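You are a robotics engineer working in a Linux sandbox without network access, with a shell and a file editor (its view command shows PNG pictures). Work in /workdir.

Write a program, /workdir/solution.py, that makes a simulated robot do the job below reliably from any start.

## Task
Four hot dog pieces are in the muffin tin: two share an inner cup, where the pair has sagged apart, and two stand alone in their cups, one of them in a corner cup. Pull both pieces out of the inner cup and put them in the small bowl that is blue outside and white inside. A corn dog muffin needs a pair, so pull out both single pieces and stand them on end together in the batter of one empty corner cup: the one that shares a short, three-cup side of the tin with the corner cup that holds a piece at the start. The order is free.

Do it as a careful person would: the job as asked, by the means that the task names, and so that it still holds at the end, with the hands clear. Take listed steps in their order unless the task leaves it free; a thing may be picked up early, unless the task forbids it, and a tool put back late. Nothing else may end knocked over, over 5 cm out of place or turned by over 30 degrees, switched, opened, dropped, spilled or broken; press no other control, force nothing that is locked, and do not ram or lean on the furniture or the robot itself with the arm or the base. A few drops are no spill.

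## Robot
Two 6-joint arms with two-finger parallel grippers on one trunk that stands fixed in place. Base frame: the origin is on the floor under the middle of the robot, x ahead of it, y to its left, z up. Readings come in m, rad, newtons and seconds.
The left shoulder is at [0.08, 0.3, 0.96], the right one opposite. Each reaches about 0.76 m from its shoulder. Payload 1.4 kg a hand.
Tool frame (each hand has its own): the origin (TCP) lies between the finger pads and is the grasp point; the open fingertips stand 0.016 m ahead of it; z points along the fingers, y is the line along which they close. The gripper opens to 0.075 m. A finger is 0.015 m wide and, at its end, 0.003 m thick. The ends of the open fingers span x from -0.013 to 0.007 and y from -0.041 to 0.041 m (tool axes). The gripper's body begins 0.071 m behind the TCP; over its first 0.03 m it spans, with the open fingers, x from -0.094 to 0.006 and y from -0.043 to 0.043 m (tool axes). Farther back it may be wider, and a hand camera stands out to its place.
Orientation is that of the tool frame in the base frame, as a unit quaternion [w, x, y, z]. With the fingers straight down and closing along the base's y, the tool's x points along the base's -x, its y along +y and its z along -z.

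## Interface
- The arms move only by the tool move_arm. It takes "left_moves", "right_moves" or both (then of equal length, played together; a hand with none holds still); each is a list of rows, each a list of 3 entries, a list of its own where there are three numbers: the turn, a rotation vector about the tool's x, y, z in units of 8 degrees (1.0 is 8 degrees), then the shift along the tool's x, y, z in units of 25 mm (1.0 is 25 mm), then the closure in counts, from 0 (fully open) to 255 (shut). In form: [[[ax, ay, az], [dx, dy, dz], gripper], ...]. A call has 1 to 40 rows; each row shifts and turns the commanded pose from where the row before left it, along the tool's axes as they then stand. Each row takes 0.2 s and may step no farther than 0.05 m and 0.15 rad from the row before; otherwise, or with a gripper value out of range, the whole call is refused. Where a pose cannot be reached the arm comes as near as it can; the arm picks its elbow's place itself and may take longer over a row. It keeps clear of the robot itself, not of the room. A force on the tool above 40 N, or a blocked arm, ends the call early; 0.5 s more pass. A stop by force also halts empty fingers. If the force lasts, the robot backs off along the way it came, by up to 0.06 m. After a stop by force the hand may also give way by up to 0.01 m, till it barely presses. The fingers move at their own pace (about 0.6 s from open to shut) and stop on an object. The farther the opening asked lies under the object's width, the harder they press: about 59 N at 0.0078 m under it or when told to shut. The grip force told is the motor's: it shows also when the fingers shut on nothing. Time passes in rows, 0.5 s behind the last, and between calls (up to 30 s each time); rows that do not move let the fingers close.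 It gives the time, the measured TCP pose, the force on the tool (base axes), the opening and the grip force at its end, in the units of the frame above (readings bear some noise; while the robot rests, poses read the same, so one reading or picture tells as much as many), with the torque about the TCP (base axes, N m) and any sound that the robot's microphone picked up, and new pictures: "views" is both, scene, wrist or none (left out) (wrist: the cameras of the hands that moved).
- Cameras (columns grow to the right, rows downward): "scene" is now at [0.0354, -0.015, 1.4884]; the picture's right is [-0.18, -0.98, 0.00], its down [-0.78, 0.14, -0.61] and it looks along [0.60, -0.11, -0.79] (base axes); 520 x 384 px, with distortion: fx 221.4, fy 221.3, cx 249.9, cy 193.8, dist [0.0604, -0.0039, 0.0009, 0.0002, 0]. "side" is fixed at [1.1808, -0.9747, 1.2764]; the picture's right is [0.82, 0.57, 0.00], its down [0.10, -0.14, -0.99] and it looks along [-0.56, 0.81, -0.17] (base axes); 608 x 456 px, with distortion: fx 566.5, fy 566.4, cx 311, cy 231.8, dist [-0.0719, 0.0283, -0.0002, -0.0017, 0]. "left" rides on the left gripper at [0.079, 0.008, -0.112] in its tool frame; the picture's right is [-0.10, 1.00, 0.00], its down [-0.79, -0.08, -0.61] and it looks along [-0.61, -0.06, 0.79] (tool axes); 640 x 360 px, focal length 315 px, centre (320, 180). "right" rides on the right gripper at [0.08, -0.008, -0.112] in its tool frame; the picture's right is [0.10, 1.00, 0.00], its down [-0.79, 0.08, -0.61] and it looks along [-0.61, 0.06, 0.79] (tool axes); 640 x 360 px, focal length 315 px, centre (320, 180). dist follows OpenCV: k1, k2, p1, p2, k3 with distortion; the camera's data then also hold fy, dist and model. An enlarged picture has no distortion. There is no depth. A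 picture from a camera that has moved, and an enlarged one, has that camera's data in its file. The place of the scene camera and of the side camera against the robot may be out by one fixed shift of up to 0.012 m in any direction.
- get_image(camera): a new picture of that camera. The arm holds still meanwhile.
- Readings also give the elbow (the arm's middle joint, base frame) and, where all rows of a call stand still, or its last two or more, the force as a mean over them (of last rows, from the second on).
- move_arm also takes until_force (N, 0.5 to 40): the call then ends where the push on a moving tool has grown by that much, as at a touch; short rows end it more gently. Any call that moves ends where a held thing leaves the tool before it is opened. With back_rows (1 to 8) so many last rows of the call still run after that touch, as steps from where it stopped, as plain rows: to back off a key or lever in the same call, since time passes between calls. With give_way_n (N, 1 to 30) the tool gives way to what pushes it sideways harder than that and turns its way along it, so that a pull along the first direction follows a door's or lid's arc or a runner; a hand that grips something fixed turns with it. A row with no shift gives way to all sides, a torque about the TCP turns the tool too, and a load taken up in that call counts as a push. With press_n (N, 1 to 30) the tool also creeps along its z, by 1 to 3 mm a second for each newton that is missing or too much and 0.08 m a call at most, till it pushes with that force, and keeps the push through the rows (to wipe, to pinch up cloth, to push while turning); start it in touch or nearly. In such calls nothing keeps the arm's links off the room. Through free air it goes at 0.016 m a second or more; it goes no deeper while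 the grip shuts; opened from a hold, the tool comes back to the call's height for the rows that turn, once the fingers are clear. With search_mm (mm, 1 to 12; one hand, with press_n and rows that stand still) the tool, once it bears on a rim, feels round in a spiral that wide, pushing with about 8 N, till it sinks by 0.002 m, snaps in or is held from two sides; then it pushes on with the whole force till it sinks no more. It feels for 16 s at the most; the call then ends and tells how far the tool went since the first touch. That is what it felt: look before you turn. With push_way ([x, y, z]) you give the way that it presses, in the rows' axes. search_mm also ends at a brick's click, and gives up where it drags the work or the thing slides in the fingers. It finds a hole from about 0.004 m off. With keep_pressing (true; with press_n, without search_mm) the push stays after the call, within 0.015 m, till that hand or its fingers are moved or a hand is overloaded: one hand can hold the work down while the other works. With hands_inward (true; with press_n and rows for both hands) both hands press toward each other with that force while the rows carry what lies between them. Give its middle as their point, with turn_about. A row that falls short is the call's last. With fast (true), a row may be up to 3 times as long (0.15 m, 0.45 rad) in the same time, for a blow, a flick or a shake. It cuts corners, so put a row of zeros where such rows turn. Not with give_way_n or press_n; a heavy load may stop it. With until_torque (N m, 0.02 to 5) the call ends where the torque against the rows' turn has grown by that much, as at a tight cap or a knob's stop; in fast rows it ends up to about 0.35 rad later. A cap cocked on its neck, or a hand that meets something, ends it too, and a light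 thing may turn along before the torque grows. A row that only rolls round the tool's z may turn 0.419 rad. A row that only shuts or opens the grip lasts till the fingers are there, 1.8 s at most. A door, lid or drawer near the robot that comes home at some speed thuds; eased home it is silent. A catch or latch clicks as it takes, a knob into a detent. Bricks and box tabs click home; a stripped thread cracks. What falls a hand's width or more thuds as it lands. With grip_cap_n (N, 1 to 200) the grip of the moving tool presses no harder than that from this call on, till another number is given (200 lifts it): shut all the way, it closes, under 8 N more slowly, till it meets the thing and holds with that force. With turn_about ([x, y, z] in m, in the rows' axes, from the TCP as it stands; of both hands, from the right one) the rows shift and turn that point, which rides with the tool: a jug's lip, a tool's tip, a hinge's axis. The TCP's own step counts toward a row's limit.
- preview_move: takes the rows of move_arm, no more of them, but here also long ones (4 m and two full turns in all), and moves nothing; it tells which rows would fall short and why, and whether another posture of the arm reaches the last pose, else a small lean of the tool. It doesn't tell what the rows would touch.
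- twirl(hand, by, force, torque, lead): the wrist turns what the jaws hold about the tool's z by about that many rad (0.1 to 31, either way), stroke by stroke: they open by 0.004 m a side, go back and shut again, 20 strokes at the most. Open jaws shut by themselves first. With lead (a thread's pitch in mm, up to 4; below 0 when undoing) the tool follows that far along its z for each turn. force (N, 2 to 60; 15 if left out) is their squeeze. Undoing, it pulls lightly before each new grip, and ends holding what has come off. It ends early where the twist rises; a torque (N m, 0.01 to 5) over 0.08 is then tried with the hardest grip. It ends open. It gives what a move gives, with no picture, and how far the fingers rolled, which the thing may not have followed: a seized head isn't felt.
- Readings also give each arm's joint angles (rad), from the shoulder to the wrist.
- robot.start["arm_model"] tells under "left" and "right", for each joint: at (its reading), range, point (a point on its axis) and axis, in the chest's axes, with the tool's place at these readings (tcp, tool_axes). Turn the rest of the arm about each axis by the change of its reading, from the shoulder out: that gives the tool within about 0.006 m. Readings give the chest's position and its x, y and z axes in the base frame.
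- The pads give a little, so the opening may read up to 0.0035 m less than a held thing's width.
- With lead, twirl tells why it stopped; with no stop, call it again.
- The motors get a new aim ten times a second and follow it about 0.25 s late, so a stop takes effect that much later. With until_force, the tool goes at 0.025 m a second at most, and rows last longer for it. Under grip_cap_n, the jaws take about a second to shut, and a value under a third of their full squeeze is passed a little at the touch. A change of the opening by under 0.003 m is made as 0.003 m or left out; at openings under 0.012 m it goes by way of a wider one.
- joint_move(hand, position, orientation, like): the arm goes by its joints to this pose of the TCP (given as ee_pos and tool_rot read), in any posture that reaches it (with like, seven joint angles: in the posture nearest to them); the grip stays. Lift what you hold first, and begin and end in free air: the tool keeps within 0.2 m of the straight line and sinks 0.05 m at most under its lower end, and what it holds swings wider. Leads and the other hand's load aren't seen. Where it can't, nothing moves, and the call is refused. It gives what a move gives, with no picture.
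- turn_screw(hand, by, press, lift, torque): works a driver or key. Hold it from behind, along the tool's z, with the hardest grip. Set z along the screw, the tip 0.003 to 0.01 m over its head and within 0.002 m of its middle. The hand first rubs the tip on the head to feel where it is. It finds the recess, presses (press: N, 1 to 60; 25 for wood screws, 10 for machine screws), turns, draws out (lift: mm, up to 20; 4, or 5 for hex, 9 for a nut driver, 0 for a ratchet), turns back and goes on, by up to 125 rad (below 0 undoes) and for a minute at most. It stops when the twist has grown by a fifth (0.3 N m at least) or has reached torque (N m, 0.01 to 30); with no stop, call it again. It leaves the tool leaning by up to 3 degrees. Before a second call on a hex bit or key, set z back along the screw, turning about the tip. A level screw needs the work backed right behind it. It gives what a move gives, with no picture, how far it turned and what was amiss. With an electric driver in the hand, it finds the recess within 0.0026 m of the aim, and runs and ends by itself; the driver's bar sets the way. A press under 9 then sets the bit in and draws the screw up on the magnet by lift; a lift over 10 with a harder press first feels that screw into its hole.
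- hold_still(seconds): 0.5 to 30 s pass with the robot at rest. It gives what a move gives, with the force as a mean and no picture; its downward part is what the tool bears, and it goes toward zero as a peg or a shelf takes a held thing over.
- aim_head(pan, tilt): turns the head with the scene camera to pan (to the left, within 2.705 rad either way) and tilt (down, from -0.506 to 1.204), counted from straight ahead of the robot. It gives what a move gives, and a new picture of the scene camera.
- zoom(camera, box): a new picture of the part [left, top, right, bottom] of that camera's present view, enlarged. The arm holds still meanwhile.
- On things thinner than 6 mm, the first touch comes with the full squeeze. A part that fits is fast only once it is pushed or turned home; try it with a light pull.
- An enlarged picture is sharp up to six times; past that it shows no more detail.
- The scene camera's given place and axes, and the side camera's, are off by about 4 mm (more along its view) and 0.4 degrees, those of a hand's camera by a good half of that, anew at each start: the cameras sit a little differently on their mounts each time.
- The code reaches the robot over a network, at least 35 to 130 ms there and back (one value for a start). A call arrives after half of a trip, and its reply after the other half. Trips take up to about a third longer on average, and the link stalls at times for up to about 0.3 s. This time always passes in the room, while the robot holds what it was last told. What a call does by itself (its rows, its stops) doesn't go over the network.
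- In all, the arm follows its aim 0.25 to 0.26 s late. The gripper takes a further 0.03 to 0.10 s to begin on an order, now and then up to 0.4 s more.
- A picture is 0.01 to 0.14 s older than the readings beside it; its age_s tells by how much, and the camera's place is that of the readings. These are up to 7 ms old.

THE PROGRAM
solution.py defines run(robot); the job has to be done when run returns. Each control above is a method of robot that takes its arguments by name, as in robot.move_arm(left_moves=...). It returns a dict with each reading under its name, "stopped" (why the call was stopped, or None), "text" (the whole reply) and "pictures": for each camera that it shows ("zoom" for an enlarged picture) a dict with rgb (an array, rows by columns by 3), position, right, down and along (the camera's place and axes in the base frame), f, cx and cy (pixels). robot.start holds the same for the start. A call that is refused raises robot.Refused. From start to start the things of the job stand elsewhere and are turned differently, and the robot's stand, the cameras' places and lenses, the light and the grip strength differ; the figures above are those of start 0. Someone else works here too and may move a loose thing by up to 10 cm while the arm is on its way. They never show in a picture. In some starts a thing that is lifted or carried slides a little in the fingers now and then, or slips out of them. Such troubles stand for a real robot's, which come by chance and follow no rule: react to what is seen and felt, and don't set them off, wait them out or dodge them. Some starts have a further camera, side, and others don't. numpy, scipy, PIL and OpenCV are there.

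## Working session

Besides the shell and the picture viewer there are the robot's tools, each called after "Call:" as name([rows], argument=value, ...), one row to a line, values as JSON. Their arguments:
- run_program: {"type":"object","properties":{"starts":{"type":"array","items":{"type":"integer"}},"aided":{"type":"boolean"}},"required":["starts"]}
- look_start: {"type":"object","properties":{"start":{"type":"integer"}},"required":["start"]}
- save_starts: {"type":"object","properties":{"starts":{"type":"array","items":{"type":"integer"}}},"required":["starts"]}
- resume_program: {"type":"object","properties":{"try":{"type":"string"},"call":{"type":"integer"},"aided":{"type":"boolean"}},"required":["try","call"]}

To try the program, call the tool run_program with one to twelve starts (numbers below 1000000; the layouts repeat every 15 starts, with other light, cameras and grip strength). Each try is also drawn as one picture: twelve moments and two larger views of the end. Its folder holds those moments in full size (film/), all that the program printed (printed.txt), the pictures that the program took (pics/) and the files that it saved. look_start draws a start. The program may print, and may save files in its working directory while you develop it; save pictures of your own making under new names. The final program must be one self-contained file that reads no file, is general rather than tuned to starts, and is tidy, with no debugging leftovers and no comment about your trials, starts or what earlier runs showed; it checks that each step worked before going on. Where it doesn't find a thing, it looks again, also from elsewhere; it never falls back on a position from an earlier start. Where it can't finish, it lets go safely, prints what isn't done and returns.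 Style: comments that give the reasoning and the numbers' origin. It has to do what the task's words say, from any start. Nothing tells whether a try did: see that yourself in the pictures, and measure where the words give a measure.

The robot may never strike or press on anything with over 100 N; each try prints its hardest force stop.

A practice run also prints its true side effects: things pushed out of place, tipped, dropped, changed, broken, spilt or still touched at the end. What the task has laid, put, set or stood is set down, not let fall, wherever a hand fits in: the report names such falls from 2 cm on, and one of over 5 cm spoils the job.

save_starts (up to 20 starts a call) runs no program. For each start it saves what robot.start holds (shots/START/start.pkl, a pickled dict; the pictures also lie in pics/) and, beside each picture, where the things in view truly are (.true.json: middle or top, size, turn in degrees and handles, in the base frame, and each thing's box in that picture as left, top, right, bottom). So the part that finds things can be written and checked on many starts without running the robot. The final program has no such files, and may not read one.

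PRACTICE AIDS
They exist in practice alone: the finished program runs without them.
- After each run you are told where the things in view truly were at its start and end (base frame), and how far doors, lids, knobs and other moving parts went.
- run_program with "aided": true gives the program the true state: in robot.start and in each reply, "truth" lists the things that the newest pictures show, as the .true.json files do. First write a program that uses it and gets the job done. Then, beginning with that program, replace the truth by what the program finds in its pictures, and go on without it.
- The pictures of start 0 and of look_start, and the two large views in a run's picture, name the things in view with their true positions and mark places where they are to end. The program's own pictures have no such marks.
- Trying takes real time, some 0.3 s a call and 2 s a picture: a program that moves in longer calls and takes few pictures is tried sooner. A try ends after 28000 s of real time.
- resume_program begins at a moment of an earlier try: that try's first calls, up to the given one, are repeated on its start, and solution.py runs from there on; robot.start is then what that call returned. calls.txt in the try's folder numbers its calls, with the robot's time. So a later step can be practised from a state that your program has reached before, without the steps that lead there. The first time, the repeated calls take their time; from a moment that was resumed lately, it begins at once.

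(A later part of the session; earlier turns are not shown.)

View /workdir/my/a.png

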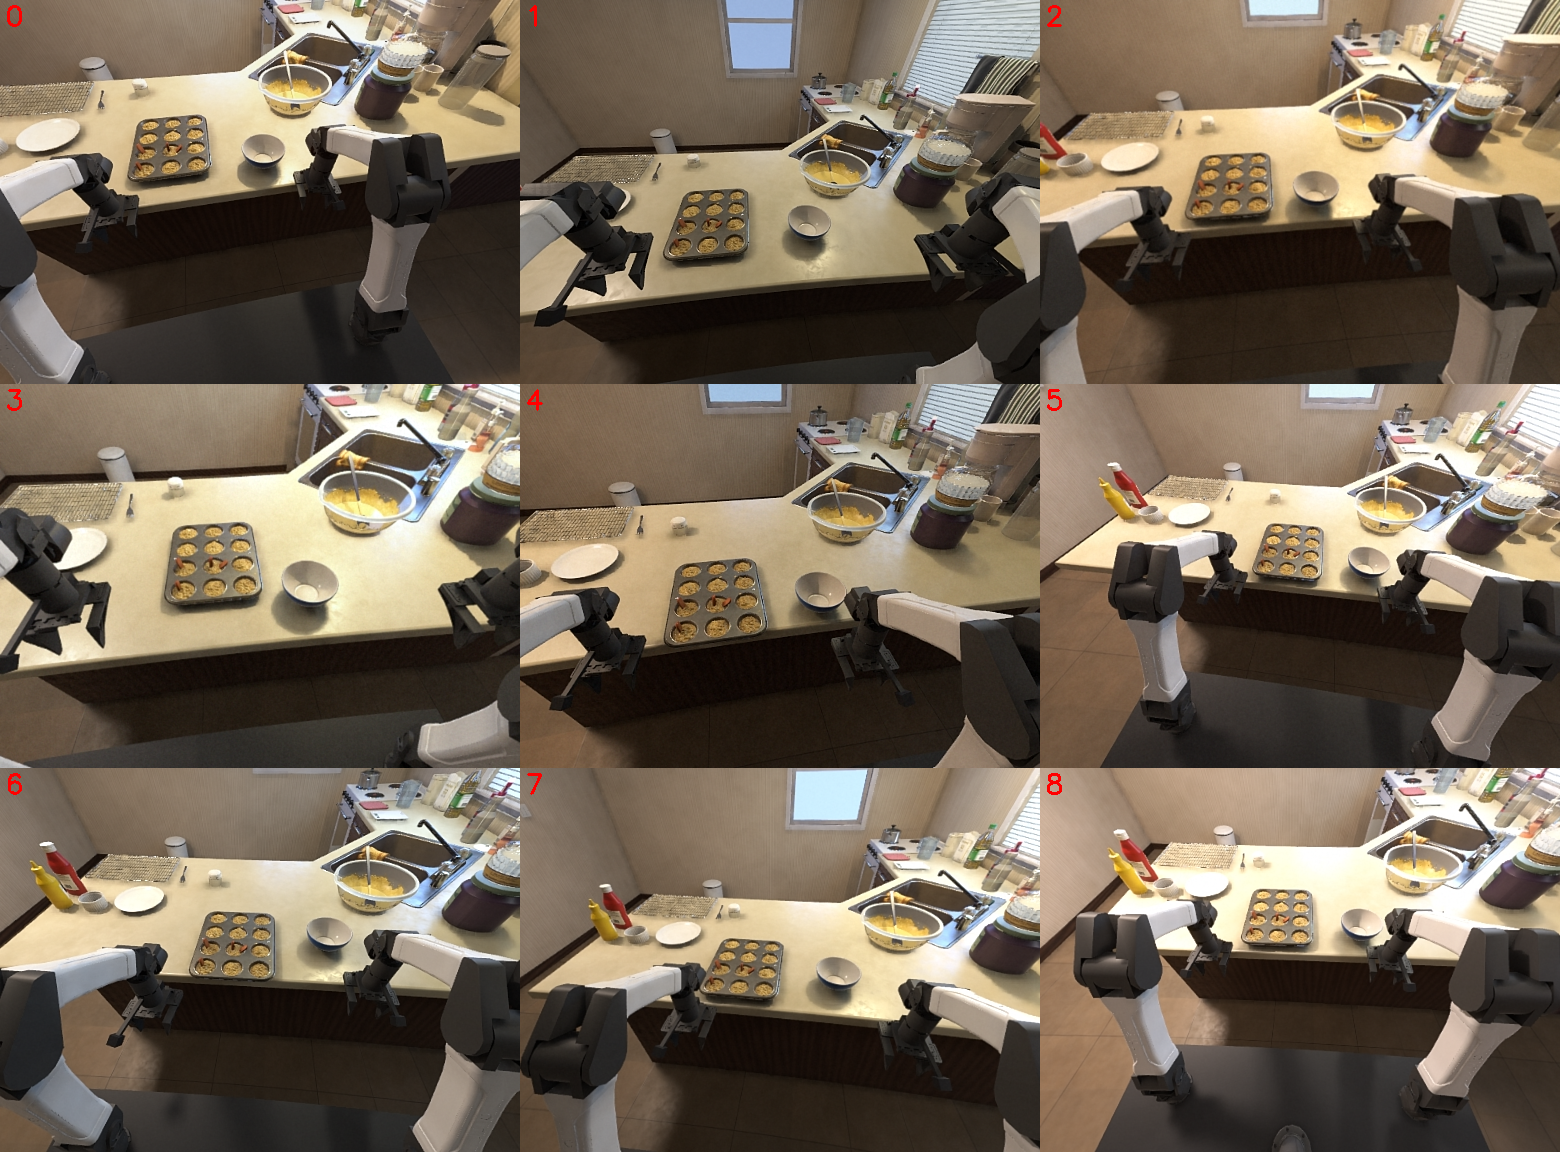

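View /workdir/my/b.png

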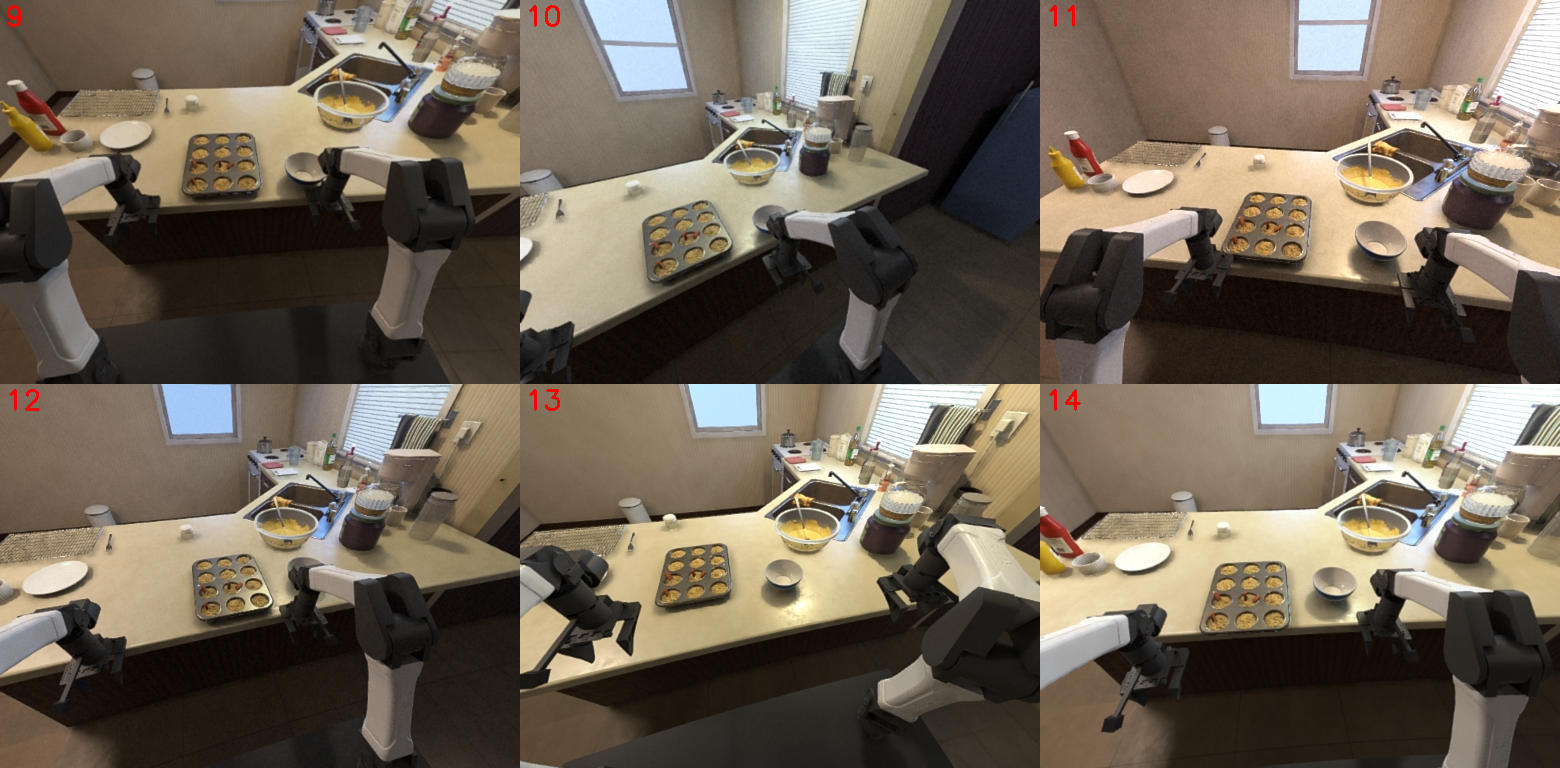

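```bash
cd /workdir; cat > kin.py <<'E'
import numpy as np, pickle
from scipy.spatial.transform import Rotation as Rot
from scipy.optimize import least_squares
class Arm:
    def __init__(s,start,hand):
        m=start['arm_model'][hand]
        s.at=np.array(m['at']);s.rng=np.array(m['range']);s.pt=np.array(m['point']);s.ax=np.array(m['axis'])
        s.tcp=np.array(m['tcp']);s.R=np.array(m['tool_axes']).T
        s.c=np.array(start['chest position'])
        s.idx=[0,1,3,4,5,6]
    def fk(s,q,pts=False):
        R=np.eye(3);t=np.zeros(3);P=[]
        for i in s.idx:
            P.append(R@s.pt[i]+t+s.c)
            a=s.ax[i]/np.linalg.norm(s.ax[i])
            Q=Rot.from_rotvec(a*(q[i]-s.at[i])).as_matrix()
            t=t+R@(s.pt[i]-Q@s.pt[i]);R=R@Q
        if pts: return R@s.tcp+t+s.c,R@s.R,P
        return R@s.tcp+t+s.c,R@s.R
    def ik(s,p,R,q0=None):
        q0=s.at.copy() if q0 is None else np.array(q0)
        def f(x):
            q=q0.copy();q[s.idx]=x
            a,B=s.fk(q)
            return np.r_[a-p,0.2*Rot.from_matrix(B@R.T).as_rotvec()]
        lo,hi=s.rng[s.idx].T
        r=least_squares(f,np.clip(q0[s.idx],lo+1e-3,hi-1e-3),bounds=(lo,hi))
        q=q0.copy();q[s.idx]=r.x
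        return q,np.linalg.norm(r.fun)
def toolR(yaw,tilt,roll=0):
    R0=np.array([[-1,0,0],[0,1,0],[0,0,-1.]])
    return Rot.from_euler('z',yaw).as_matrix()@Rot.from_euler('y',-tilt).as_matrix()@R0@Rot.from_euler('z',roll).as_matrix()
if __name__=='__main__':
    import json
    for st in range(15):
        d=pickle.load(open(f'shots/{st}/start.pkl','rb'))
        T=json.load(open(f'shots/{st}/pics/000_scene.true.json'))['things']
        tin=[o for o in T if o['name']=='muffin tin'][0]['centre']; bowl=[o for o in T if o['name']=='cereal bowl'][0]['centre']
        pts={'A':(tin[0]-.036,tin[1]+.009,.962),'B':(tin[0]-.046,tin[1]-.035,.955),'C':(tin[0]-.117,tin[1]+.099,.958),'D':(tin[0]-.033,tin[1]+.101,.965),'goal':(tin[0]-.126,tin[1]-.087,.96),'bowl':(bowl[0],bowl[1],.955)}
        for h,sy in (('left',.3),('right',-.3)):
            a=Arm(d,h);o=f'{st:2d} {h:5s}'
            for n,p in pts.items():
                p=np.array(p);yaw=np.arctan2(p[1]-sy,p[0]-.06)
                best=None
                for t in range(0,91,5):
                    q,e=a.ik(p,toolR(yaw,np.radians(t)))
                    if e<1e-3 and q[3]>0.3: best=t;break
                o+=f' {n}:{str(best):>4s}({np.degrees(yaw):4.0f})'
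            print(o)
E
python3 kin.py
cat > solution.py <<'E'
import numpy as np
def run(robot):
    s=robot.start
    r=robot.zoom(camera='scene',box=[120,105,220,190]); print(r['text']); print({k:(v if k!='rgb' else v.shape) for k,v in r['pictures']['zoom'].items()})
    r=robot.zoom(camera='side',box=[350,250,480,340]); print(r['text'])
    r=robot.zoom(camera='scene',box=[225,120,305,180])
    r=robot.zoom(camera='scene',box=[50,150,170,260])
    r=robot.zoom(camera='side',box=[290,180,420,290])
    up=[[[0,0,0],[0,0,-1],0]]*8
    r=robot.move_arm(left_moves=up,right_moves=up,views='both'); print(r['text']); print(list(r))
    z=[[[0,0,0],[0,0,0],0]]*2
    for i in range(3):
        r=robot.move_arm(left_moves=z,right_moves=z); print(r['left_ee_pos'],r['left_tool_rot'],r['t'])
    r=robot.zoom(camera='side',box=[280,80,450,240])
    r=robot.zoom(camera='side',box=[110,90,280,260])
    r=robot.zoom(camera='left',box=[200,100,440,300]); print({k:(v if k!='rgb' else v.shape) for k,v in r['pictures']['zoom'].items()})
    r=robot.preview_move(left_moves=[[[0,0,0],[-10,0,0],0]]); print(r)
E
```

```text
 0 left  A:  50( -12) B:  50( -16) C:  30(  -5) D:  50(  -4) goal:  40( -23) bowl:  70( -41)
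 0 right A:None(  36) B:  80(  33) C:None(  45) D:None(  41) goal:  55(  33) bowl:  30(  13)
 1 left  A:  25( -16) B:  25( -21) C:   5(  -7) D:  20(  -6) goal:  15( -30) bowl:  60( -48)
 1 right A:  60(  42) B:  50(  40) C:  60(  53) D:  80(  47) goal:  30(  41) bowl:  10(  12)
 2 left  A:  50( -14) B:  50( -18) C:  30(  -7) D:  45(  -6) goal:  40( -25) bowl:  70( -38)
 2 right A:  85(  35) B:  70(  33) C:  85(  44) D:None(  40) goal:  50(  33) bowl:  35(  15)
 3 left  A:  35( -25) B:  40( -29) C:  10( -19) D:  30( -16) goal:  30( -38) bowl:  50( -52)
 3 right A:  50(  34) B:  40(  31) C:  45(  45) D:  65(  40) goal:  20(  31) bowl:   0(  13)
 4 left  A:  35( -25) B:  35( -29) C:  10( -19) D:  30( -16) goal:  30( -38) bowl:  75( -48)
 4 right A:  50(  34) B:  40(  32) C:  45(  45) D:  60(  41) goal:  20(  31) bowl:  20(   5)
 5 left  A:  40( -19) B:  45( -23) C:  20( -12) D:  40( -10) goal:  35( -31) bowl:  75( -44)
 5 right A:  65(  35) B:  55(  32) C:  60(  45) D:  85(  41) goal:  35(  32) bowl:  25(   9)
 6 left  A:  30( -20) B:  35( -24) C:  10( -13) D:  30( -11) goal:  25( -33) bowl:None( -41)
 6 right A:  55(  38) B:  45(  35) C:  55(  48) D:  75(  43) goal:  25(  35) bowl:  40(   8)
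 7 left  A:  45(  -9) B:  45( -13) C:  30(  -1) D:  45(  -1) goal:  35( -20) bowl:  85( -36)
 7 right A:None(  39) B:  85(  36) C:None(  47) D:None(  43) goal:  55(  37) bowl:  45(  14)
 8 left  A:  45( -20) B:  45( -24) C:  20( -14) D:  40( -12) goal:  35( -32) bowl:  80( -45)
 8 right A:  60(  34) B:  55(  32) C:  60(  44) D:  80(  40) goal:  35(  31) bowl:  25(   7)
 9 left  A:  45( -23) B:  45( -27) C:  20( -18) D:  40( -15) goal:  40( -35) bowl:  80( -47)
 9 right A:  55(  32) B:  50(  29) C:  55(  42) D:  70(  38) goal:  30(  28) bowl:  20(   6)
10 left  A:  55( -31) B:  60( -35) C:  30( -28) D:  45( -24) goal:  50( -42) bowl:None( -54)
10 right A:  45(  24) B:  40(  20) C:  40(  35) D:  55(  31) goal:  20(  18) bowl:  15(  -7)
11 left  A:  40( -14) B:  40( -18) C:  20(  -6) D:  35(  -5) goal:  25( -26) bowl:  75( -43)
11 right A:  75(  39) B:  65(  36) C:  75(  48) D:None(  44) goal:  40(  37) bowl:  30(  10)
12 left  A:  60( -34) B:  65( -37) C:  35( -31) D:  50( -27) goal:  60( -45) bowl:None( -51)
12 right A:  45(  20) B:  35(  17) C:  35(  31) D:  50(  28) goal:  20(  13) bowl:  35( -10)
13 left  A:  40( -14) B:  40( -18) C:  20(  -6) D:  35(  -5) goal:  30( -26) bowl:  60( -46)
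13 right A:  75(  39) B:  65(  36) C:  75(  48) D:None(  44) goal:  40(  37) bowl:  15(  12)
14 left  A:  30( -20) B:  35( -24) C:  10( -13) D:  30( -11) goal:  25( -33) bowl:  75( -42)
14 right A:  55(  38) B:  45(  35) C:  55(  48) D:  70(  43) goal:  25(  36) bowl:  30(  11)
```

Call:
run_program(starts=[0], aided=true)

```text
start 0: the program ran to its end; ended at 5 s after 13 calls; force stops 0; side effects: none; picture: runs/002_start0/film.png
truly, at the start (base frame, m): hot dog piece middle [0.699, 0.159, 0.943], turned 8.0 degrees; cereal bowl middle [0.604, -0.172, 0.944], turned -117.0 degrees; hot dog piece middle [0.689, 0.123, 0.942], turned 174.0 degrees; hot dog piece middle [0.618, 0.249, 0.941], turned 0.0 degrees; near row first muffin cup top [0.609, 0.063, 0.912], turned 0.0 degrees; hot dog piece middle [0.702, 0.251, 0.945], turned -14.0 degrees; muffin tin middle [0.735, 0.15, 0.925], turned 0.0 degrees
truly, at the end (base frame, m): hot dog piece middle [0.699, 0.159, 0.943], turned 8.0 degrees; cereal bowl middle [0.604, -0.172, 0.944], turned -117.0 degrees; hot dog piece middle [0.689, 0.123, 0.942], turned 174.0 degrees; hot dog piece middle [0.618, 0.249, 0.941], turned 0.0 degrees; near row first muffin cup top [0.609, 0.063, 0.912], turned 0.0 degrees; hot dog piece middle [0.702, 0.251, 0.945], turned -14.0 degrees; muffin tin middle [0.735, 0.15, 0.925], turned 0.0 degrees
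.0, 1.0, 0.0], [0.0, 0.0, 1.0]]
head pan, tilt: [-0.183, 0.915]
['stopped', 'text', 't', 'left_ee_pos', 'left_tool_rot', 'left_contact_force', 'left_moment', 'left_width', 'left_grasp_force', 'left_joint angles', 'left_elbow', 'left hand out of reach, approached as far as the arm can', 'right_ee_pos', 'right_tool_rot', 'right_contact_force', 'right_moment', 'right_width', 'right_grasp_force', 'right_joint angles', 'right_elbow', 'right hand out of reach, approached as far as the arm can', "left joints allow a turn about the tool's z of", "right joints allow a turn about the tool's z of", 'chest position', 'chest axes', 'head pan, tilt', 'truth', 'pictures']
[0.3962, 0.2988, 1.0107] [0.004, 0.006, 1.0, 0.003] 3.0
[0.3963, 0.2988, 1.0107] [0.004, 0.006, 1.0, 0.003] 4.0
[0.3963, 0.2988, 1.0108] [0.004, 0.006, 1.0, 0.003] 5.0
{'position': array([0.3163, 0.3077, 1.1215]), 'right': array([0.1091, 0.9941, 0.0064]), 'down': array([ 0.7809, -0.0897,  0.6181]), 'along': array([ 0.615 , -0.0624, -0.786 ]), 'f': 566.5, 'cx': 320.0, 'cy': 144.0, 'age_s': 0.103, 'rgb': (360, 640, 3)}
{'stopped': None, 'text': 'left hand would fall short: row 1 (row 1: joint 4 at its end (1 is at the shoulder); short by 0.241 m and 0.0 rad; no clear posture reaches the last pose from here)', 'left hand would fall short': 'row 1 (row 1: joint 4 at its end (1 is at the shoulder); short by 0.241 m and 0.0 rad; no clear posture reaches the last pose from here)', 'truth': [{'name': 'hot dog piece', 'centre': [0.699, 0.159, 0.943], 'size': [0.02, 0.009, 0.058], 'yaw': 8.0, 'tilt': 6, 'foot_top_z': [0.913, 0.973]}, {'name': 'cereal bowl', 'centre': [0.604, -0.172, 0.944], 'size': [0.15, 0.148, 0.068], 'yaw': -117.0, 'tilt': 0, 'foot_top_z': [0.91, 0.978]}, {'name': 'hot dog piece', 'centre': [0.689, 0.123, 0.942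], 'size': [0.02, 0.009, 0.049], 'yaw': 174.0, 'tilt': 45, 'foot_top_z': [0.92, 0.963]}, {'name': 'hot dog piece', 'centre': [0.618, 0.249, 0.941], 'size': [0.02, 0.009, 0.055], 'yaw': 0.0, 'tilt': 5, 'foot_top_z': [0.913, 0.968]}, {'name': 'near row first muffin cup', 'top': [0.609, 0.063, 0.912], 'size': [0.048, 0.048], 'yaw': 0.0}, {'name': 'hot dog piece', 'centre': [0.702, 0.251, 0.945], 'size': [0.02, 0.009, 0.063], 'yaw': -14.0, 'tilt': 10, 'foot_top_z': [0.913, 0.978]}, {'name': 'muffin tin', 'centre': [0.735, 0.15, 0.925], 'size': [0.344, 0.275, 0.031], 'yaw': 0.0, 'tilt': 0, 'foot_top_z': [0.91, 0.941], 'handles': [[0.568, 0.15, 0.937], [0.902, 0.15, 0.937]]}], 'pictures': {}}
```

```bash
cd /workdir/runs/002_start0; ls . pics film; cat calls.txt; head -c 5000 printed.txt | tail -c 4600; cat pics/*zoom*.json | head -c 1500
```

```text
.:
calls.txt
film
film.png
pics
printed.txt
solution.py

film:
00_0s.png
01_0s.png
02_0s.png
03_2s.png
04_2s.png
05_2s.png
06_2s.png
07_2s.png
08_2s.png
09_5s.png
10_5s.png
11_5s.png

pics:
000_left.json
000_left.png
000_right.json
000_right.png
000_scene.json
000_scene.png
000_side.json
000_side.png
001_zoom.json
001_zoom.png
002_zoom.json
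002_zoom.png
003_zoom.json
003_zoom.png
004_zoom.json
004_zoom.png
005_zoom.json
005_zoom.png
006_left.json
006_left.png
006_right.json
006_right.png
006_scene.json
006_scene.png
010_zoom.json
010_zoom.png
011_zoom.json
011_zoom.png
012_zoom.json
012_zoom.png
1 0.1 s zoom
2 0.1 s zoom
3 0.2 s zoom
4 0.2 s zoom
5 0.3 s zoom
6 2.1 s move_arm
7 3.0 s move_arm
8 4.0 s move_arm
9 5.0 s move_arm
10 5.0 s zoom
11 5.1 s zoom
12 5.1 s zoom
13 5.2 s preview_move
4.58 times; it has an f, cx and cy of its own
{'position': array([ 0.0354, -0.015 ,  1.4884]), 'right': array([-0.1815, -0.9834,  0.    ]), 'down': array([-0.7794,  0.1439, -0.6098]), 'along': array([ 0.5996, -0.1107, -0.7926]), 'f': 1013.0, 'cx': 619.4, 'cy': 402.6, 'age_s': 0.103, 'rgb': (385, 520, 3)}
4.61 times; it has an f, cx and cy of its own
t: 2.1
left_ee_pos: [0.3962, 0.2988, 1.0107]
left_tool_rot: [0.004, 0.006, 1.0, 0.003]
left_contact_force: [-3.6, -0.7, -2.6]
left_moment: [0.01, -0.04, -0.01]
left_width: 0.0749
left_grasp_force: 0.1
left_joint angles: [0.007, 0.435, 0.0, 1.169, 1.529, 1.578, -0.005]
left_elbow: [0.191, 0.2991, 1.199]
left hand out of reach, approached as far as the arm can: row 6 (row 6: joint 4 at its end (1 is at the shoulder); short by 0.025 m and 0.0 rad)
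right_ee_pos: [0.3965, -0.3028, 1.0113]
right_tool_rot: [0.005, 0.0, 1.0, -0.003]
right_contact_force: [0.7, -0.8, 0.9]
right_moment: [0.02, 0.02, 0.07]
right_width: 0.0749
right_grasp_force: 0.1
right_joint angles: [-0.005, 0.435, 0.0, 1.166, 1.531, 1.576, -0.005]
right_elbow: [0.1909, -0.3011, 1.1991]
right hand out of reach, approached as far as the arm can: row 6 (row 6: joint 4 at its end (1 is at the shoulder); short by 0.024 m and 0.0 rad)
left joints allow a turn about the tool's z of: [2.094, -2.094]
right joints allow a turn about the tool's z of: [2.094, -2.094]
chest position: [-0.0002, -0.0001, 0.96]
chest axes: [[1.0, 0.0, 0.0], [0.0, 1.0, 0.0], [0.0, 0.0, 1.0]]
head pan, tilt: [-0.183, 0.915]
['stopped', 'text', 't', 'left_ee_pos', 'left_tool_rot', 'left_contact_force', 'left_moment', 'left_width', 'left_grasp_force', 'left_joint angles', 'left_elbow', 'left hand out of reach, approached as far as the arm can', 'right_ee_pos', 'right_tool_rot', 'right_contact_force', 'right_moment', 'right_width', 'right_grasp_force', 'right_joint angles', 'right_elbow', 'right hand out of reach, approached as far as the arm can', "left joints allow a turn about the tool's z of", "right joints allow a turn about the tool's z of", 'chest position', 'chest axes', 'head pan, tilt', 'truth', 'pictures']
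[0.3962, 0.2988, 1.0107] [0.004, 0.006, 1.0, 0.003] 3.0
[0.3963, 0.2988, 1.0107] [0.004, 0.006, 1.0, 0.003] 4.0
[0.3963, 0.2988, 1.0108] [0.004, 0.006, 1.0, 0.003] 5.0
{'position': array([0.3163, 0.3077, 1.1215]), 'right': array([0.1091, 0.9941, 0.0064]), 'down': array([ 0.7809, -0.0897,  0.6181]), 'along': array([ 0.615 , -0.0624, -0.786 ]), 'f': 566.5, 'cx': 320.0, 'cy': 144.0, 'age_s': 0.103, 'rgb': (360, 640, 3)}
{'stopped': None, 'text': 'left hand would fall short: row 1 (row 1: joint 4 at its end (1 is at the shoulder); short by 0.241 m and 0.0 rad; no clear posture reaches the last pose from here)', 'left hand would fall short': 'row 1 (row 1: joint 4 at its end (1 is at the shoulder); short by 0.241 m and 0.0 rad; no clear posture reaches the last pose from here)', 'truth': [{'name': 'hot dog piece', 'centre': [0.699, 0.159, 0.943], 'size': [0.02, 0.009, 0.058], 'yaw': 8.0, 'tilt': 6, 'foot_top_z': [0.913, 0.973]}, {'name': 'cereal bowl', 'centre': [0.604, -0.172, 0.944], 'size': [0.15, 0.148, 0.068], 'yaw': -117.0, 'tilt': 0, 'foot_top_z': [0.91, 0.978]}, {'name': 'hot dog piece', 'centre': [0.689, 0.123, 0.942], 'size': [0.02, 0.009, 0.049], 'yaw': 174.0, 'tilt': 45, 'foot_top_z': [0.92, 0.963]}, {'name': 'hot dog piece', 'centre': [0.618, 0.249, 0.941], 'size': [0.02, 0.009, 0.055], 'yaw': 0.0, 'tilt': 5, 'foot_top_z': [0.913, 0.968]}, {'name': 'near row first muffin cup', 'top': [0.609, 0.063, 0.912], 'size': [0.048, 0.048], 'yaw': 0.0}, {'name': 'hot dog piece', 'centre': [0.702, 0.251, 0.945], 'size': [0.02, 0.009, 0.063], 'yaw': -14.0, 'tilt': 10, 'foot_top_z': [0.913, 0.978]}, {'name': 'muffin tin', 'centre': [0.735, 0.15, 0.925], 'size': [0.344, 0.275, 0.031], 'yaw': 0.0, 'tilt': 0, 'foot_top_z': [0.91, 0.941], 'handles': [[0.568, 0.15, 0.937], [0.902,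 0.15, 0.937]]}], 'pictures': {}}
{"position": [0.0354, -0.015, 1.4884], "right": [-0.1815, -0.9834, 0.0], "down": [-0.7794, 0.1439, -0.6098], "along": [0.5996, -0.1107, -0.7926], "f": 1013.0, "cx": 619.4, "cy": 402.6, "age_s": 0.103}{"position": [1.1808, -0.9747, 1.2764], "right": [0.8217, 0.57, 0.0], "down": [0.0967, -0.1393, -0.9855], "along": [-0.5617, 0.8098, -0.1696], "f": 2613.3, "cx": -179.9, "cy": -67.0, "age_s": 0.123}{"position": [0.0354, -0.015, 1.4884], "right": [-0.1815, -0.9834, 0.0], "down": [-0.7794, 0.1439, -0.6098], "along": [0.5996, -0.1107, -0.7926], "f": 1428.8, "cx": 163.0, "cy": 473.7, "age_s": 0.113}{"position": [0.0354, -0.015, 1.4884], "right": [-0.1815, -0.9834, 0.0], "down": [-0.7794, 0.1439, -0.6098], "along": [0.5996, -0.1107, -0.7926], "f": 784.1, "cx": 739.1, "cy": 153.8, "age_s": 0.106}{"position": [1.1808, -0.9747, 1.2764], "right": [0.8217, 0.57, 0.0], "down": [0.0967, -0.1393, -0.9855], "along": [-0.5617, 0.8098, -0.1696], "f": 2329.7, "cx": 121.9, "cy": 213.9, "age_s": 0.104}{"position": [1.1808, -0.9747, 1.2764], "right": [0.8217, 0.57, 0.0], "down": [0.0967, -0.1393, -0.9855], "along": [-0.5617, 0.8098, -0.1696], "f": 1592.8, "cx": 150.0, "cy": 431.1, "age_s": 0.119}{"position": [1.1808, -0.9747, 1.2764], "right": [0.8217, 0.57, 0.0], "down": [0.0967, -0.1393, -0.9855], "along": [-0.5617, 0.8098, -0.1696], "f": 1497.6, "cx": 613.3, "cy": 379.0, "age_s": 0.113}{"position": [0.3163, 0.3077, 1.1215], "right": [0.1091, 0.9941, 0.0064], "down": [0.7809, -0.0897, 0.6181], "al
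```

```bash
cd /workdir; cat > mont.py <<'E'
import sys,cv2,numpy as np
def mont(files,out,cols=3,w=520,h=None):
    ims=[]
    for f in files:
        im=cv2.imread(f) if isinstance(f,str) else f
        im=cv2.resize(im,(w,int(im.shape[0]*w/im.shape[1])),interpolation=cv2.INTER_AREA if im.shape[1]>w else cv2.INTER_CUBIC)
        if isinstance(f,str): cv2.putText(im,f.split('/')[-1][:-4],(3,14),0,0.5,(0,255,0),1)
        ims.append(im)
    rows=[]
    for i in range(0,len(ims),cols):
        r=ims[i:i+cols];H=max(x.shape[0] for x in r)
        r=[np.pad(x,((0,H-x.shape[0]),(0,0),(0,0))) for x in r]+[np.zeros((H,w,3),np.uint8)]*(cols-len(r))
        rows.append(np.hstack(r))
    cv2.imwrite(out,np.vstack(rows))
if __name__=='__main__':
    mont(sys.argv[4:],sys.argv[1],int(sys.argv[2]),int(sys.argv[3]))
E
P=runs/002_start0/pics; python3 mont.py my/a.png 3 560 $P/00[1-5]_zoom.png $P/01[01]_zoom.png $P/006_left.png $P/006_scene.png
```

```text
(no output)
```

View /workdir/my/a.png

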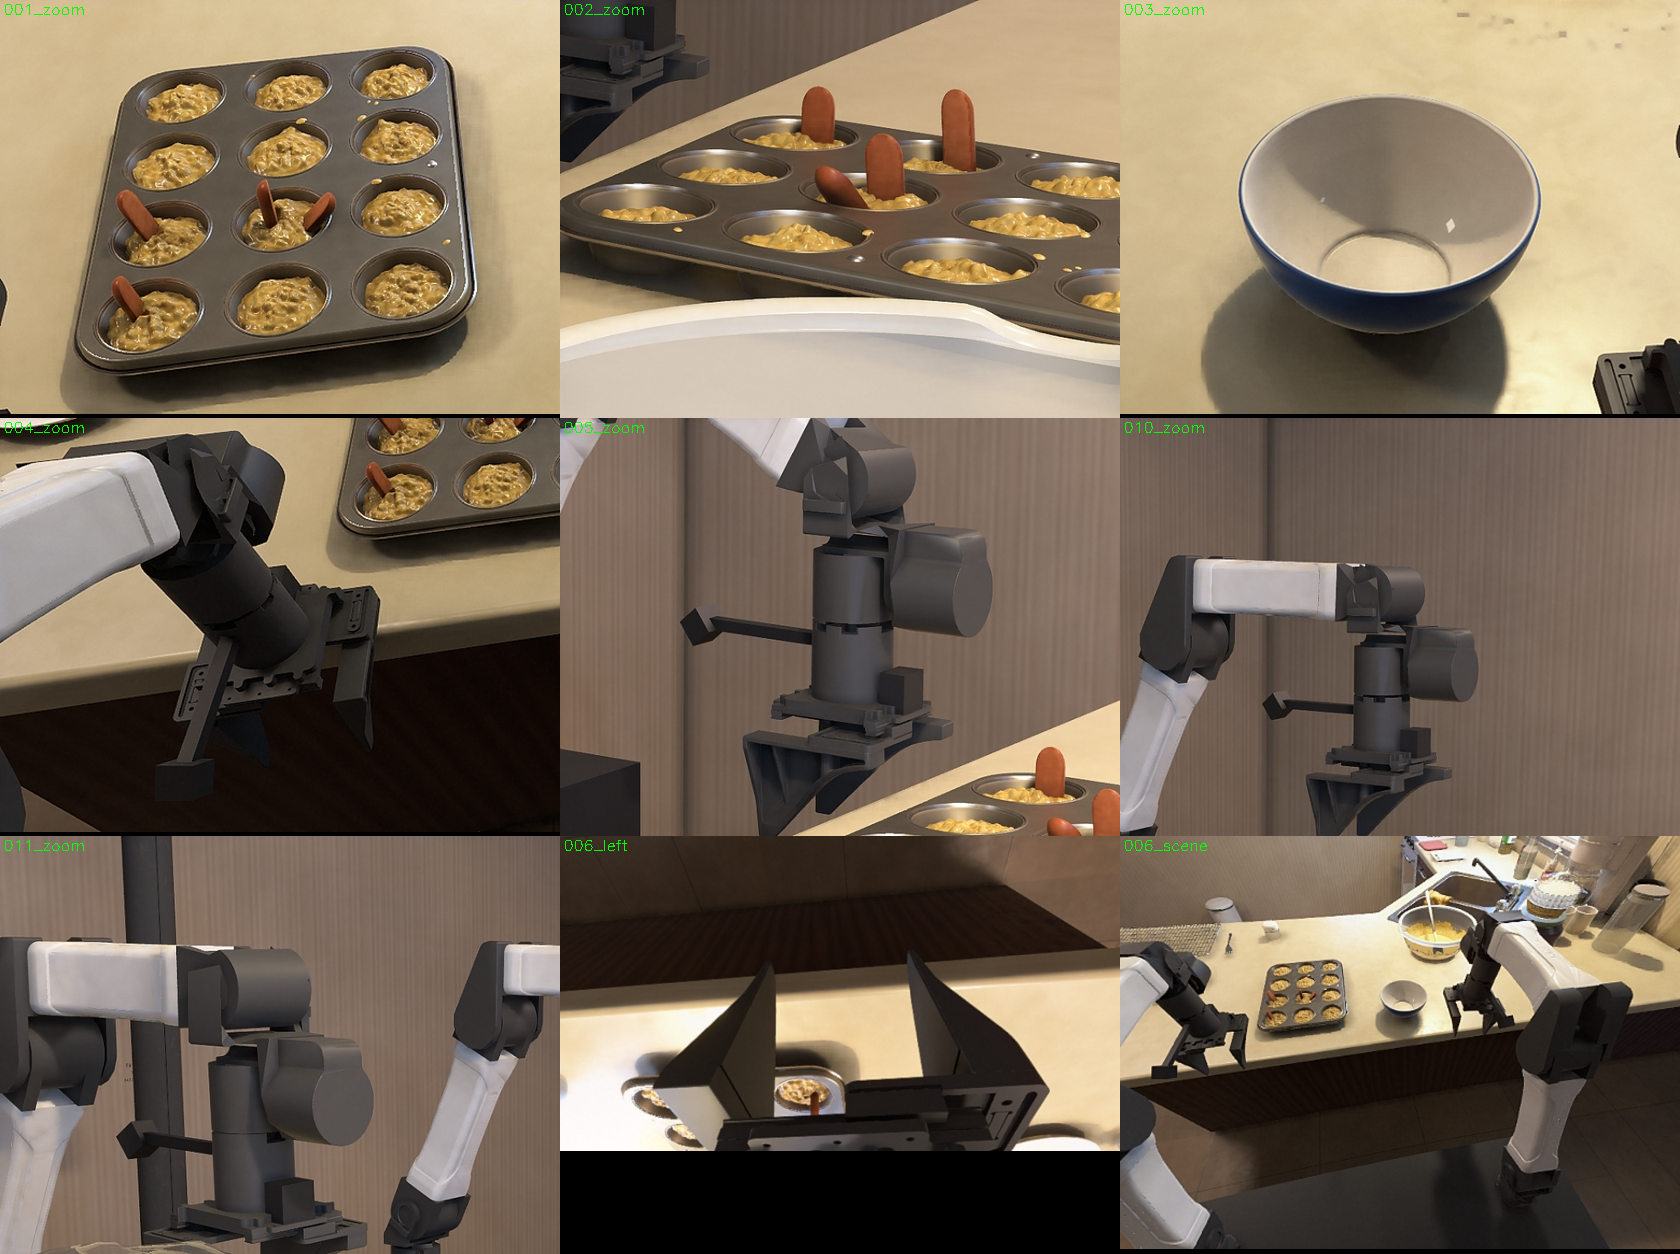

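```bash
cd /workdir
cat > lib0.py <<'E'
import numpy as np, pickle
from scipy.spatial.transform import Rotation as Rot
def toolR(yaw,tilt,roll=0):
    R0=np.array([[-1,0,0],[0,1,0],[0,0,-1.]])
    return Rot.from_euler('z',yaw).as_matrix()@Rot.from_euler('y',-tilt).as_matrix()@R0@Rot.from_euler('z',roll).as_matrix()
def pose(r,h):
    w,x,y,z=r[h+'_tool_rot']
    return np.array(r[h+'_ee_pos']),Rot.from_quat([x,y,z,w]).as_matrix()
LOG=[]
class Hand:
    def __init__(s,robot,h):
        s.robot=robot;s.h=h;s.p,s.R=pose(robot.start,h);s.g=0;s.r=robot.start
    def go(s,p,R=None,step=0.03,tag='',pad=0,**kw):
        p=np.array(p,float);R=s.R if R is None else R
        rv=Rot.from_matrix(s.R.T@R).as_rotvec()
        n=max(1,int(np.ceil(max(np.linalg.norm(p-s.p)/step,np.linalg.norm(rv)/0.12))))
        rows=[];Rc=s.R
        for i in range(n):
            rows.append([list(np.degrees(rv/n)/8),list(Rc.T@(p-s.p)/n/0.025),s.g])
            Rc=Rc@Rot.from_rotvec(rv/n).as_matrix()
        rows+=[[[0,0,0],[0,0,0],s.g]]*pad
        r=s.robot.move_arm(**{s.h+'_moves':rows},**kw)
        s.p,s.R=p,R;s.r=r
        a,B=pose(r,s.h)
        print(tag,s.h,'t',r['t'],'cmd',p.round(4),'err mm',((a-p)*1000).round(1),'deg',np.degrees(Rot.from_matrix(B@R.T).as_rotvec()).round(1),'F',r[s.h+'_contact_force'],'w',r[s.h+'_width'],r[s.h+'_grasp_force'],r['stopped'],[(k,r[k]) for k in r if 'reach' in k])
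        LOG.append((tag,s.h,p,R,r))
        return r
def save():
    pickle.dump(LOG,open('log.pkl','wb'))
def truth(robot):
    T=robot.start['truth']
    return {n:np.array([o for o in T if o['name']==m][0]['centre']) for n,m in (('tin','muffin tin'),('bowl','cereal bowl'))}
E
cat lib0.py > solution.py; cat >> solution.py <<'E'
def run(robot):
    T=truth(robot);tin=T['tin']
    L=Hand(robot,'left');d=np.radians
    L.go([L.p[0]-0.02,L.p[1],max(L.p[2],0.99)])
    L.go([0.42,0.3,1.05],toolR(0,d(25)))
    def at(p,t,tag,**kw):
        p=np.array([tin[0]+p[0],tin[1]+p[1],p[2]])
        return L.go(p,toolR(np.arctan2(p[1]-.3,p[0]-.06),d(t)),tag=tag,**kw)
    at([-.17,0.0,1.06],35,'look',views='both')
    at([-.17,0.08,1.06],35,'look',views='wrist')
    at([-.17,-0.08,1.06],40,'look',views='wrist')
    at([-.10,0.0,1.02],45,'look',views='both')
    at([-.036,0.009,1.01],52,'look',views='both')
    robot.zoom(camera='side',box=[290,180,480,340])
    at([-.12,-.087,1.0],45,'look',views='both')
    at([-.16,.1,1.0],35,'look',views='both')
    for ax in range(3):
        for sg in (1,-1):
            for i in range(4):
                p=L.p.copy();p[ax]+=sg*0.003
                L.go(p,tag=f'step{ax}{sg}')
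    for i in range(3): L.go(L.p,tag='still')
    save()
E
```

```text
(no output)
```

Call:
run_program(starts=[0], aided=true)

```text
start 0: the program ran to its end; ended at 34 s after 37 calls; force stops 0; side effects: none; picture: runs/003_start0/film.png
truly, at the start (base frame, m): hot dog piece middle [0.699, 0.159, 0.943], turned 8.0 degrees; cereal bowl middle [0.604, -0.172, 0.944], turned -117.0 degrees; hot dog piece middle [0.689, 0.123, 0.942], turned 174.0 degrees; hot dog piece middle [0.618, 0.249, 0.941], turned 0.0 degrees; near row first muffin cup top [0.609, 0.063, 0.912], turned 0.0 degrees; hot dog piece middle [0.702, 0.251, 0.945], turned -14.0 degrees; muffin tin middle [0.735, 0.15, 0.925], turned 0.0 degrees
truly, at the end (base frame, m): hot dog piece middle [0.699, 0.159, 0.943], turned 8.0 degrees; cereal bowl middle [0.604, -0.172, 0.944], turned -117.0 degrees; hot dog piece middle [0.689, 0.123, 0.942], turned 174.0 degrees; hot dog piece middle [0.618, 0.249, 0.941], turned 0.0 degrees; near row first muffin cup top [0.609, 0.063, 0.912], turned 0.0 degrees; hot dog piece middle [0.702, 0.251, 0.945], turned -14.0 degrees; muffin tin middle [0.735, 0.15, 0.925], turned 0.0 degrees
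[]
step11 left t 20.5 cmd [0.575 0.253 1.   ] err mm [-25.8  -4.    3.7] deg [ 0.8  3.8 -0.7] F [5.4, -1.5, 0.6] w 0.0749 0.0 None []
step11 left t 21.2 cmd [0.575 0.256 1.   ] err mm [-25.8  -2.9   3.9] deg [ 0.8  3.8 -0.7] F [5.2, -1.6, 2.8] w 0.0749 0.1 None []
step11 left t 22.0 cmd [0.575 0.259 1.   ] err mm [-25.7  -3.    3.9] deg [ 0.8  3.8 -0.5] F [4.8, -0.6, 1.2] w 0.0749 0.1 None []
step11 left t 22.7 cmd [0.575 0.262 1.   ] err mm [-25.5  -2.7   4. ] deg [ 0.8  3.8 -0.5] F [3.8, -1.1, 1.0] w 0.0749 0.0 None []
step1-1 left t 23.5 cmd [0.575 0.259 1.   ] err mm [-25.4  -1.    4.4] deg [ 0.9  3.7 -0.6] F [5.8, -0.4, 2.8] w 0.0749 0.0 None []
step1-1 left t 24.2 cmd [0.575 0.256 1.   ] err mm [-25.8   0.6   4.2] deg [ 0.9  3.7 -0.8] F [5.3, 0.0, 1.6] w 0.0749 0.1 None []
step1-1 left t 25.0 cmd [0.575 0.253 1.   ] err mm [-25.9   0.7   4.5] deg [ 0.9  3.7 -0.8] F [2.9, -0.5, 0.3] w 0.0749 0.0 None []
step1-1 left t 25.8 cmd [0.575 0.25  1.   ] err mm [-26.3  -0.5   4.5] deg [ 0.7  3.7 -1. ] F [1.4, 1.3, -1.2] w 0.0749 0.1 None []
step21 left t 26.5 cmd [0.575 0.25  1.003] err mm [-26.   -0.4   3.8] deg [ 0.7  3.6 -1. ] F [-2.0, 1.2, -2.1] w 0.0749 0.1 None []
step21 left t 27.2 cmd [0.575 0.25  1.006] err mm [-24.9  -0.4   6.9] deg [ 0.5  3.1 -1. ] F [-3.2, 0.8, -3.2] w 0.0749 0.0 None []
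step21 left t 28.0 cmd [0.575 0.25  1.009] err mm [-25.9  -0.3   5.8] deg [ 0.6  3.1 -0.9] F [-3.4, 1.0, -3.4] w 0.0749 0.1 None []
step21 left t 28.8 cmd [0.575 0.25  1.012] err mm [-25.6  -0.6   9.6] deg [ 0.5  2.6 -1.1] F [-6.0, 1.2, -3.5] w 0.0749 0.1 None []
step2-1 left t 29.5 cmd [0.575 0.25  1.009] err mm [-25.2  -0.7  12.6] deg [ 0.5  2.5 -1.1] F [2.9, -0.1, 2.4] w 0.0749 0.1 None []
step2-1 left t 30.3 cmd [0.575 0.25  1.006] err mm [-26.5  -0.4   9.3] deg [ 0.6  3.2 -1.1] F [-3.6, 1.0, -0.9] w 0.0749 0.1 None []
step2-1 left t 31.1 cmd [0.575 0.25  1.003] err mm [-25.9  -0.5   9.5] deg [ 0.6  3.4 -1.1] F [4.0, 0.1, 2.0] w 0.0749 0.0 None []
step2-1 left t 31.8 cmd [0.575 0.25  1.   ] err mm [-26.4   0.    5.7] deg [ 0.7  3.7 -0.9] F [-0.5, 0.1, -0.3] w 0.0749 0.0 None []
still left t 32.6 cmd [0.575 0.25  1.   ] err mm [-26.4  -0.3   5.8] deg [ 0.7  3.7 -0.9] F [3.9, -0.3, 1.8] w 0.0749 0.0 None []
still left t 33.3 cmd [0.575 0.25  1.   ] err mm [-26.4  -0.3   5.8] deg [ 0.7  3.7 -0.9] F [4.8, -0.4, 1.7] w 0.0749 0.0 None []
still left t 34.1 cmd [0.575 0.25  1.   ] err mm [-26.4  -0.3   5.8] deg [ 0.7  3.7 -0.9] F [3.6, 0.3, 1.9] w 0.0749 0.1 None []
```

```bash
cd /workdir; head -22 runs/003_start0/printed.txt | cut -c1-330; P=runs/003_start0/pics; ls $P | grep png | tr '\n' ' '; python3 mont.py my/a.png 3 560 $P/00[3-9]_left.png $P/010_left.png $P/*zoom.png $P/007_scene.png
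```

```text
 left t 1.4 cmd [0.3779 0.2993 0.99  ] err mm [-0.1  0.  -5.6] deg [0.1 0.9 0. ] F [-1.3, -0.9, -3.1] w 0.0749 0.1 None []
 left t 2.7 cmd [0.42 0.3  1.05] err mm [ 0.3 -0.8 -1.6] deg [ 0.2  0.9 -0.3] F [-1.7, -1.0, -1.0] w 0.0749 0.1 None []
look left t 4.7 cmd [0.565 0.15  1.06 ] err mm [2.1 2.4 0.6] deg [-0.3 -0.6  0.6] F [-3.2, 1.3, -0.8] w 0.0749 0.0 None []
look left t 5.9 cmd [0.565 0.23  1.06 ] err mm [ 0.4 -0.7 -3.9] deg [ 0.2  0.8 -0.1] F [7.3, -0.7, 4.3] w 0.0749 0.1 None []
look left t 7.6 cmd [0.565 0.07  1.06 ] err mm [-0.7  2.1  0.3] deg [-0.2 -0.4  0.1] F [-3.7, 2.4, -1.4] w 0.0749 0.1 None []
look left t 9.0 cmd [0.635 0.15  1.02 ] err mm [-1.1  0.   2.7] deg [ 0.1  0.1 -0.1] F [-10.5, 2.9, -4.5] w 0.0749 0.1 None []
look left t 10.0 cmd [0.699 0.159 1.01 ] err mm [-27.9  -4.9   3.7] deg [ 0.7  2.7 -1. ] F [3.2, -0.2, 0.0] w 0.0749 0.0 None [('left hand out of reach, approached as far as the arm can', 'row 2 (row 2: the arm is stretched; short by 0.006 m and 0.0 rad)')]
look left t 11.6 cmd [0.615 0.063 1.   ] err mm [-28.9   1.3  -5.3] deg [ 1.3  3.9 -0.7] F [-7.7, 3.3, -5.9] w 0.0749 0.0 None []
look left t 13.6 cmd [0.575 0.25  1.   ] err mm [-24.1  -2.    2.3] deg [ 0.8  3.5 -0.9] F [6.4, -0.4, 1.9] w 0.0749 0.1 None []
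step01 left t 14.4 cmd [0.578 0.25  1.   ] err mm [-26.1  -1.7   6.2] deg [ 0.8  3.  -0.6] F [-1.8, -1.5, -1.4] w 0.0749 0.0 None []
step01 left t 15.2 cmd [0.581 0.25  1.   ] err mm [-26.6  -2.1  12.6] deg [ 0.7  2.3 -0.8] F [-6.0, 0.1, -3.4] w 0.0749 0.1 None []
step01 left t 15.9 cmd [0.584 0.25  1.   ] err mm [-26.4  -2.4  11.6] deg [ 0.7  2.4 -0.8] F [-7.4, 0.4, -2.3] w 0.0749 0.1 None []
step01 left t 16.7 cmd [0.587 0.25  1.   ] err mm [-26.4  -2.8  11.8] deg [ 0.7  2.3 -0.8] F [-6.6, 0.3, -3.6] w 0.0749 0.1 None []
step0-1 left t 17.4 cmd [0.584 0.25  1.   ] err mm [-24.3  -2.3  10. ] deg [ 0.7  2.5 -0.8] F [4.8, -1.0, 2.4] w 0.0749 0.0 None []
step0-1 left t 18.2 cmd [0.581 0.25  1.   ] err mm [-25.7  -2.1   3.8] deg [ 0.8  3.7 -0.7] F [6.3, -0.2, 2.7] w 0.0749 0.0 None []
step0-1 left t 18.9 cmd [0.578 0.25  1.   ] err mm [-25.5  -2.3   4.4] deg [ 0.8  3.7 -0.7] F [6.9, -1.0, 2.3] w 0.0749 0.1 None []
step0-1 left t 19.7 cmd [0.575 0.25  1.   ] err mm [-25.7  -2.    3.6] deg [ 0.8  3.8 -0.7] F [6.5, -1.2, 2.6] w 0.0749 0.0 None []
step11 left t 20.5 cmd [0.575 0.253 1.   ] err mm [-25.8  -4.    3.7] deg [ 0.8  3.8 -0.7] F [5.4, -1.5, 0.6] w 0.0749 0.0 None []
step11 left t 21.2 cmd [0.575 0.256 1.   ] err mm [-25.8  -2.9   3.9] deg [ 0.8  3.8 -0.7] F [5.2, -1.6, 2.8] w 0.0749 0.1 None []
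step11 left t 22.0 cmd [0.575 0.259 1.   ] err mm [-25.7  -3.    3.9] deg [ 0.8  3.8 -0.5] F [4.8, -0.6, 1.2] w 0.0749 0.1 None []
step11 left t 22.7 cmd [0.575 0.262 1.   ] err mm [-25.5  -2.7   4. ] deg [ 0.8  3.8 -0.5] F [3.8, -1.1, 1.0] w 0.0749 0.0 None []
step1-1 left t 23.5 cmd [0.575 0.259 1.   ] err mm [-25.4  -1.    4.4] deg [ 0.9  3.7 -0.6] F [5.8, -0.4, 2.8] w 0.0749 0.0 None []
000_left.png 000_right.png 000_scene.png 000_side.png 003_left.png 003_scene.png 004_left.png 005_left.png 006_left.png 006_scene.png 007_left.png 007_scene.png 008_zoom.png 009_left.png 009_scene.png 010_left.png 010_scene.png 
```

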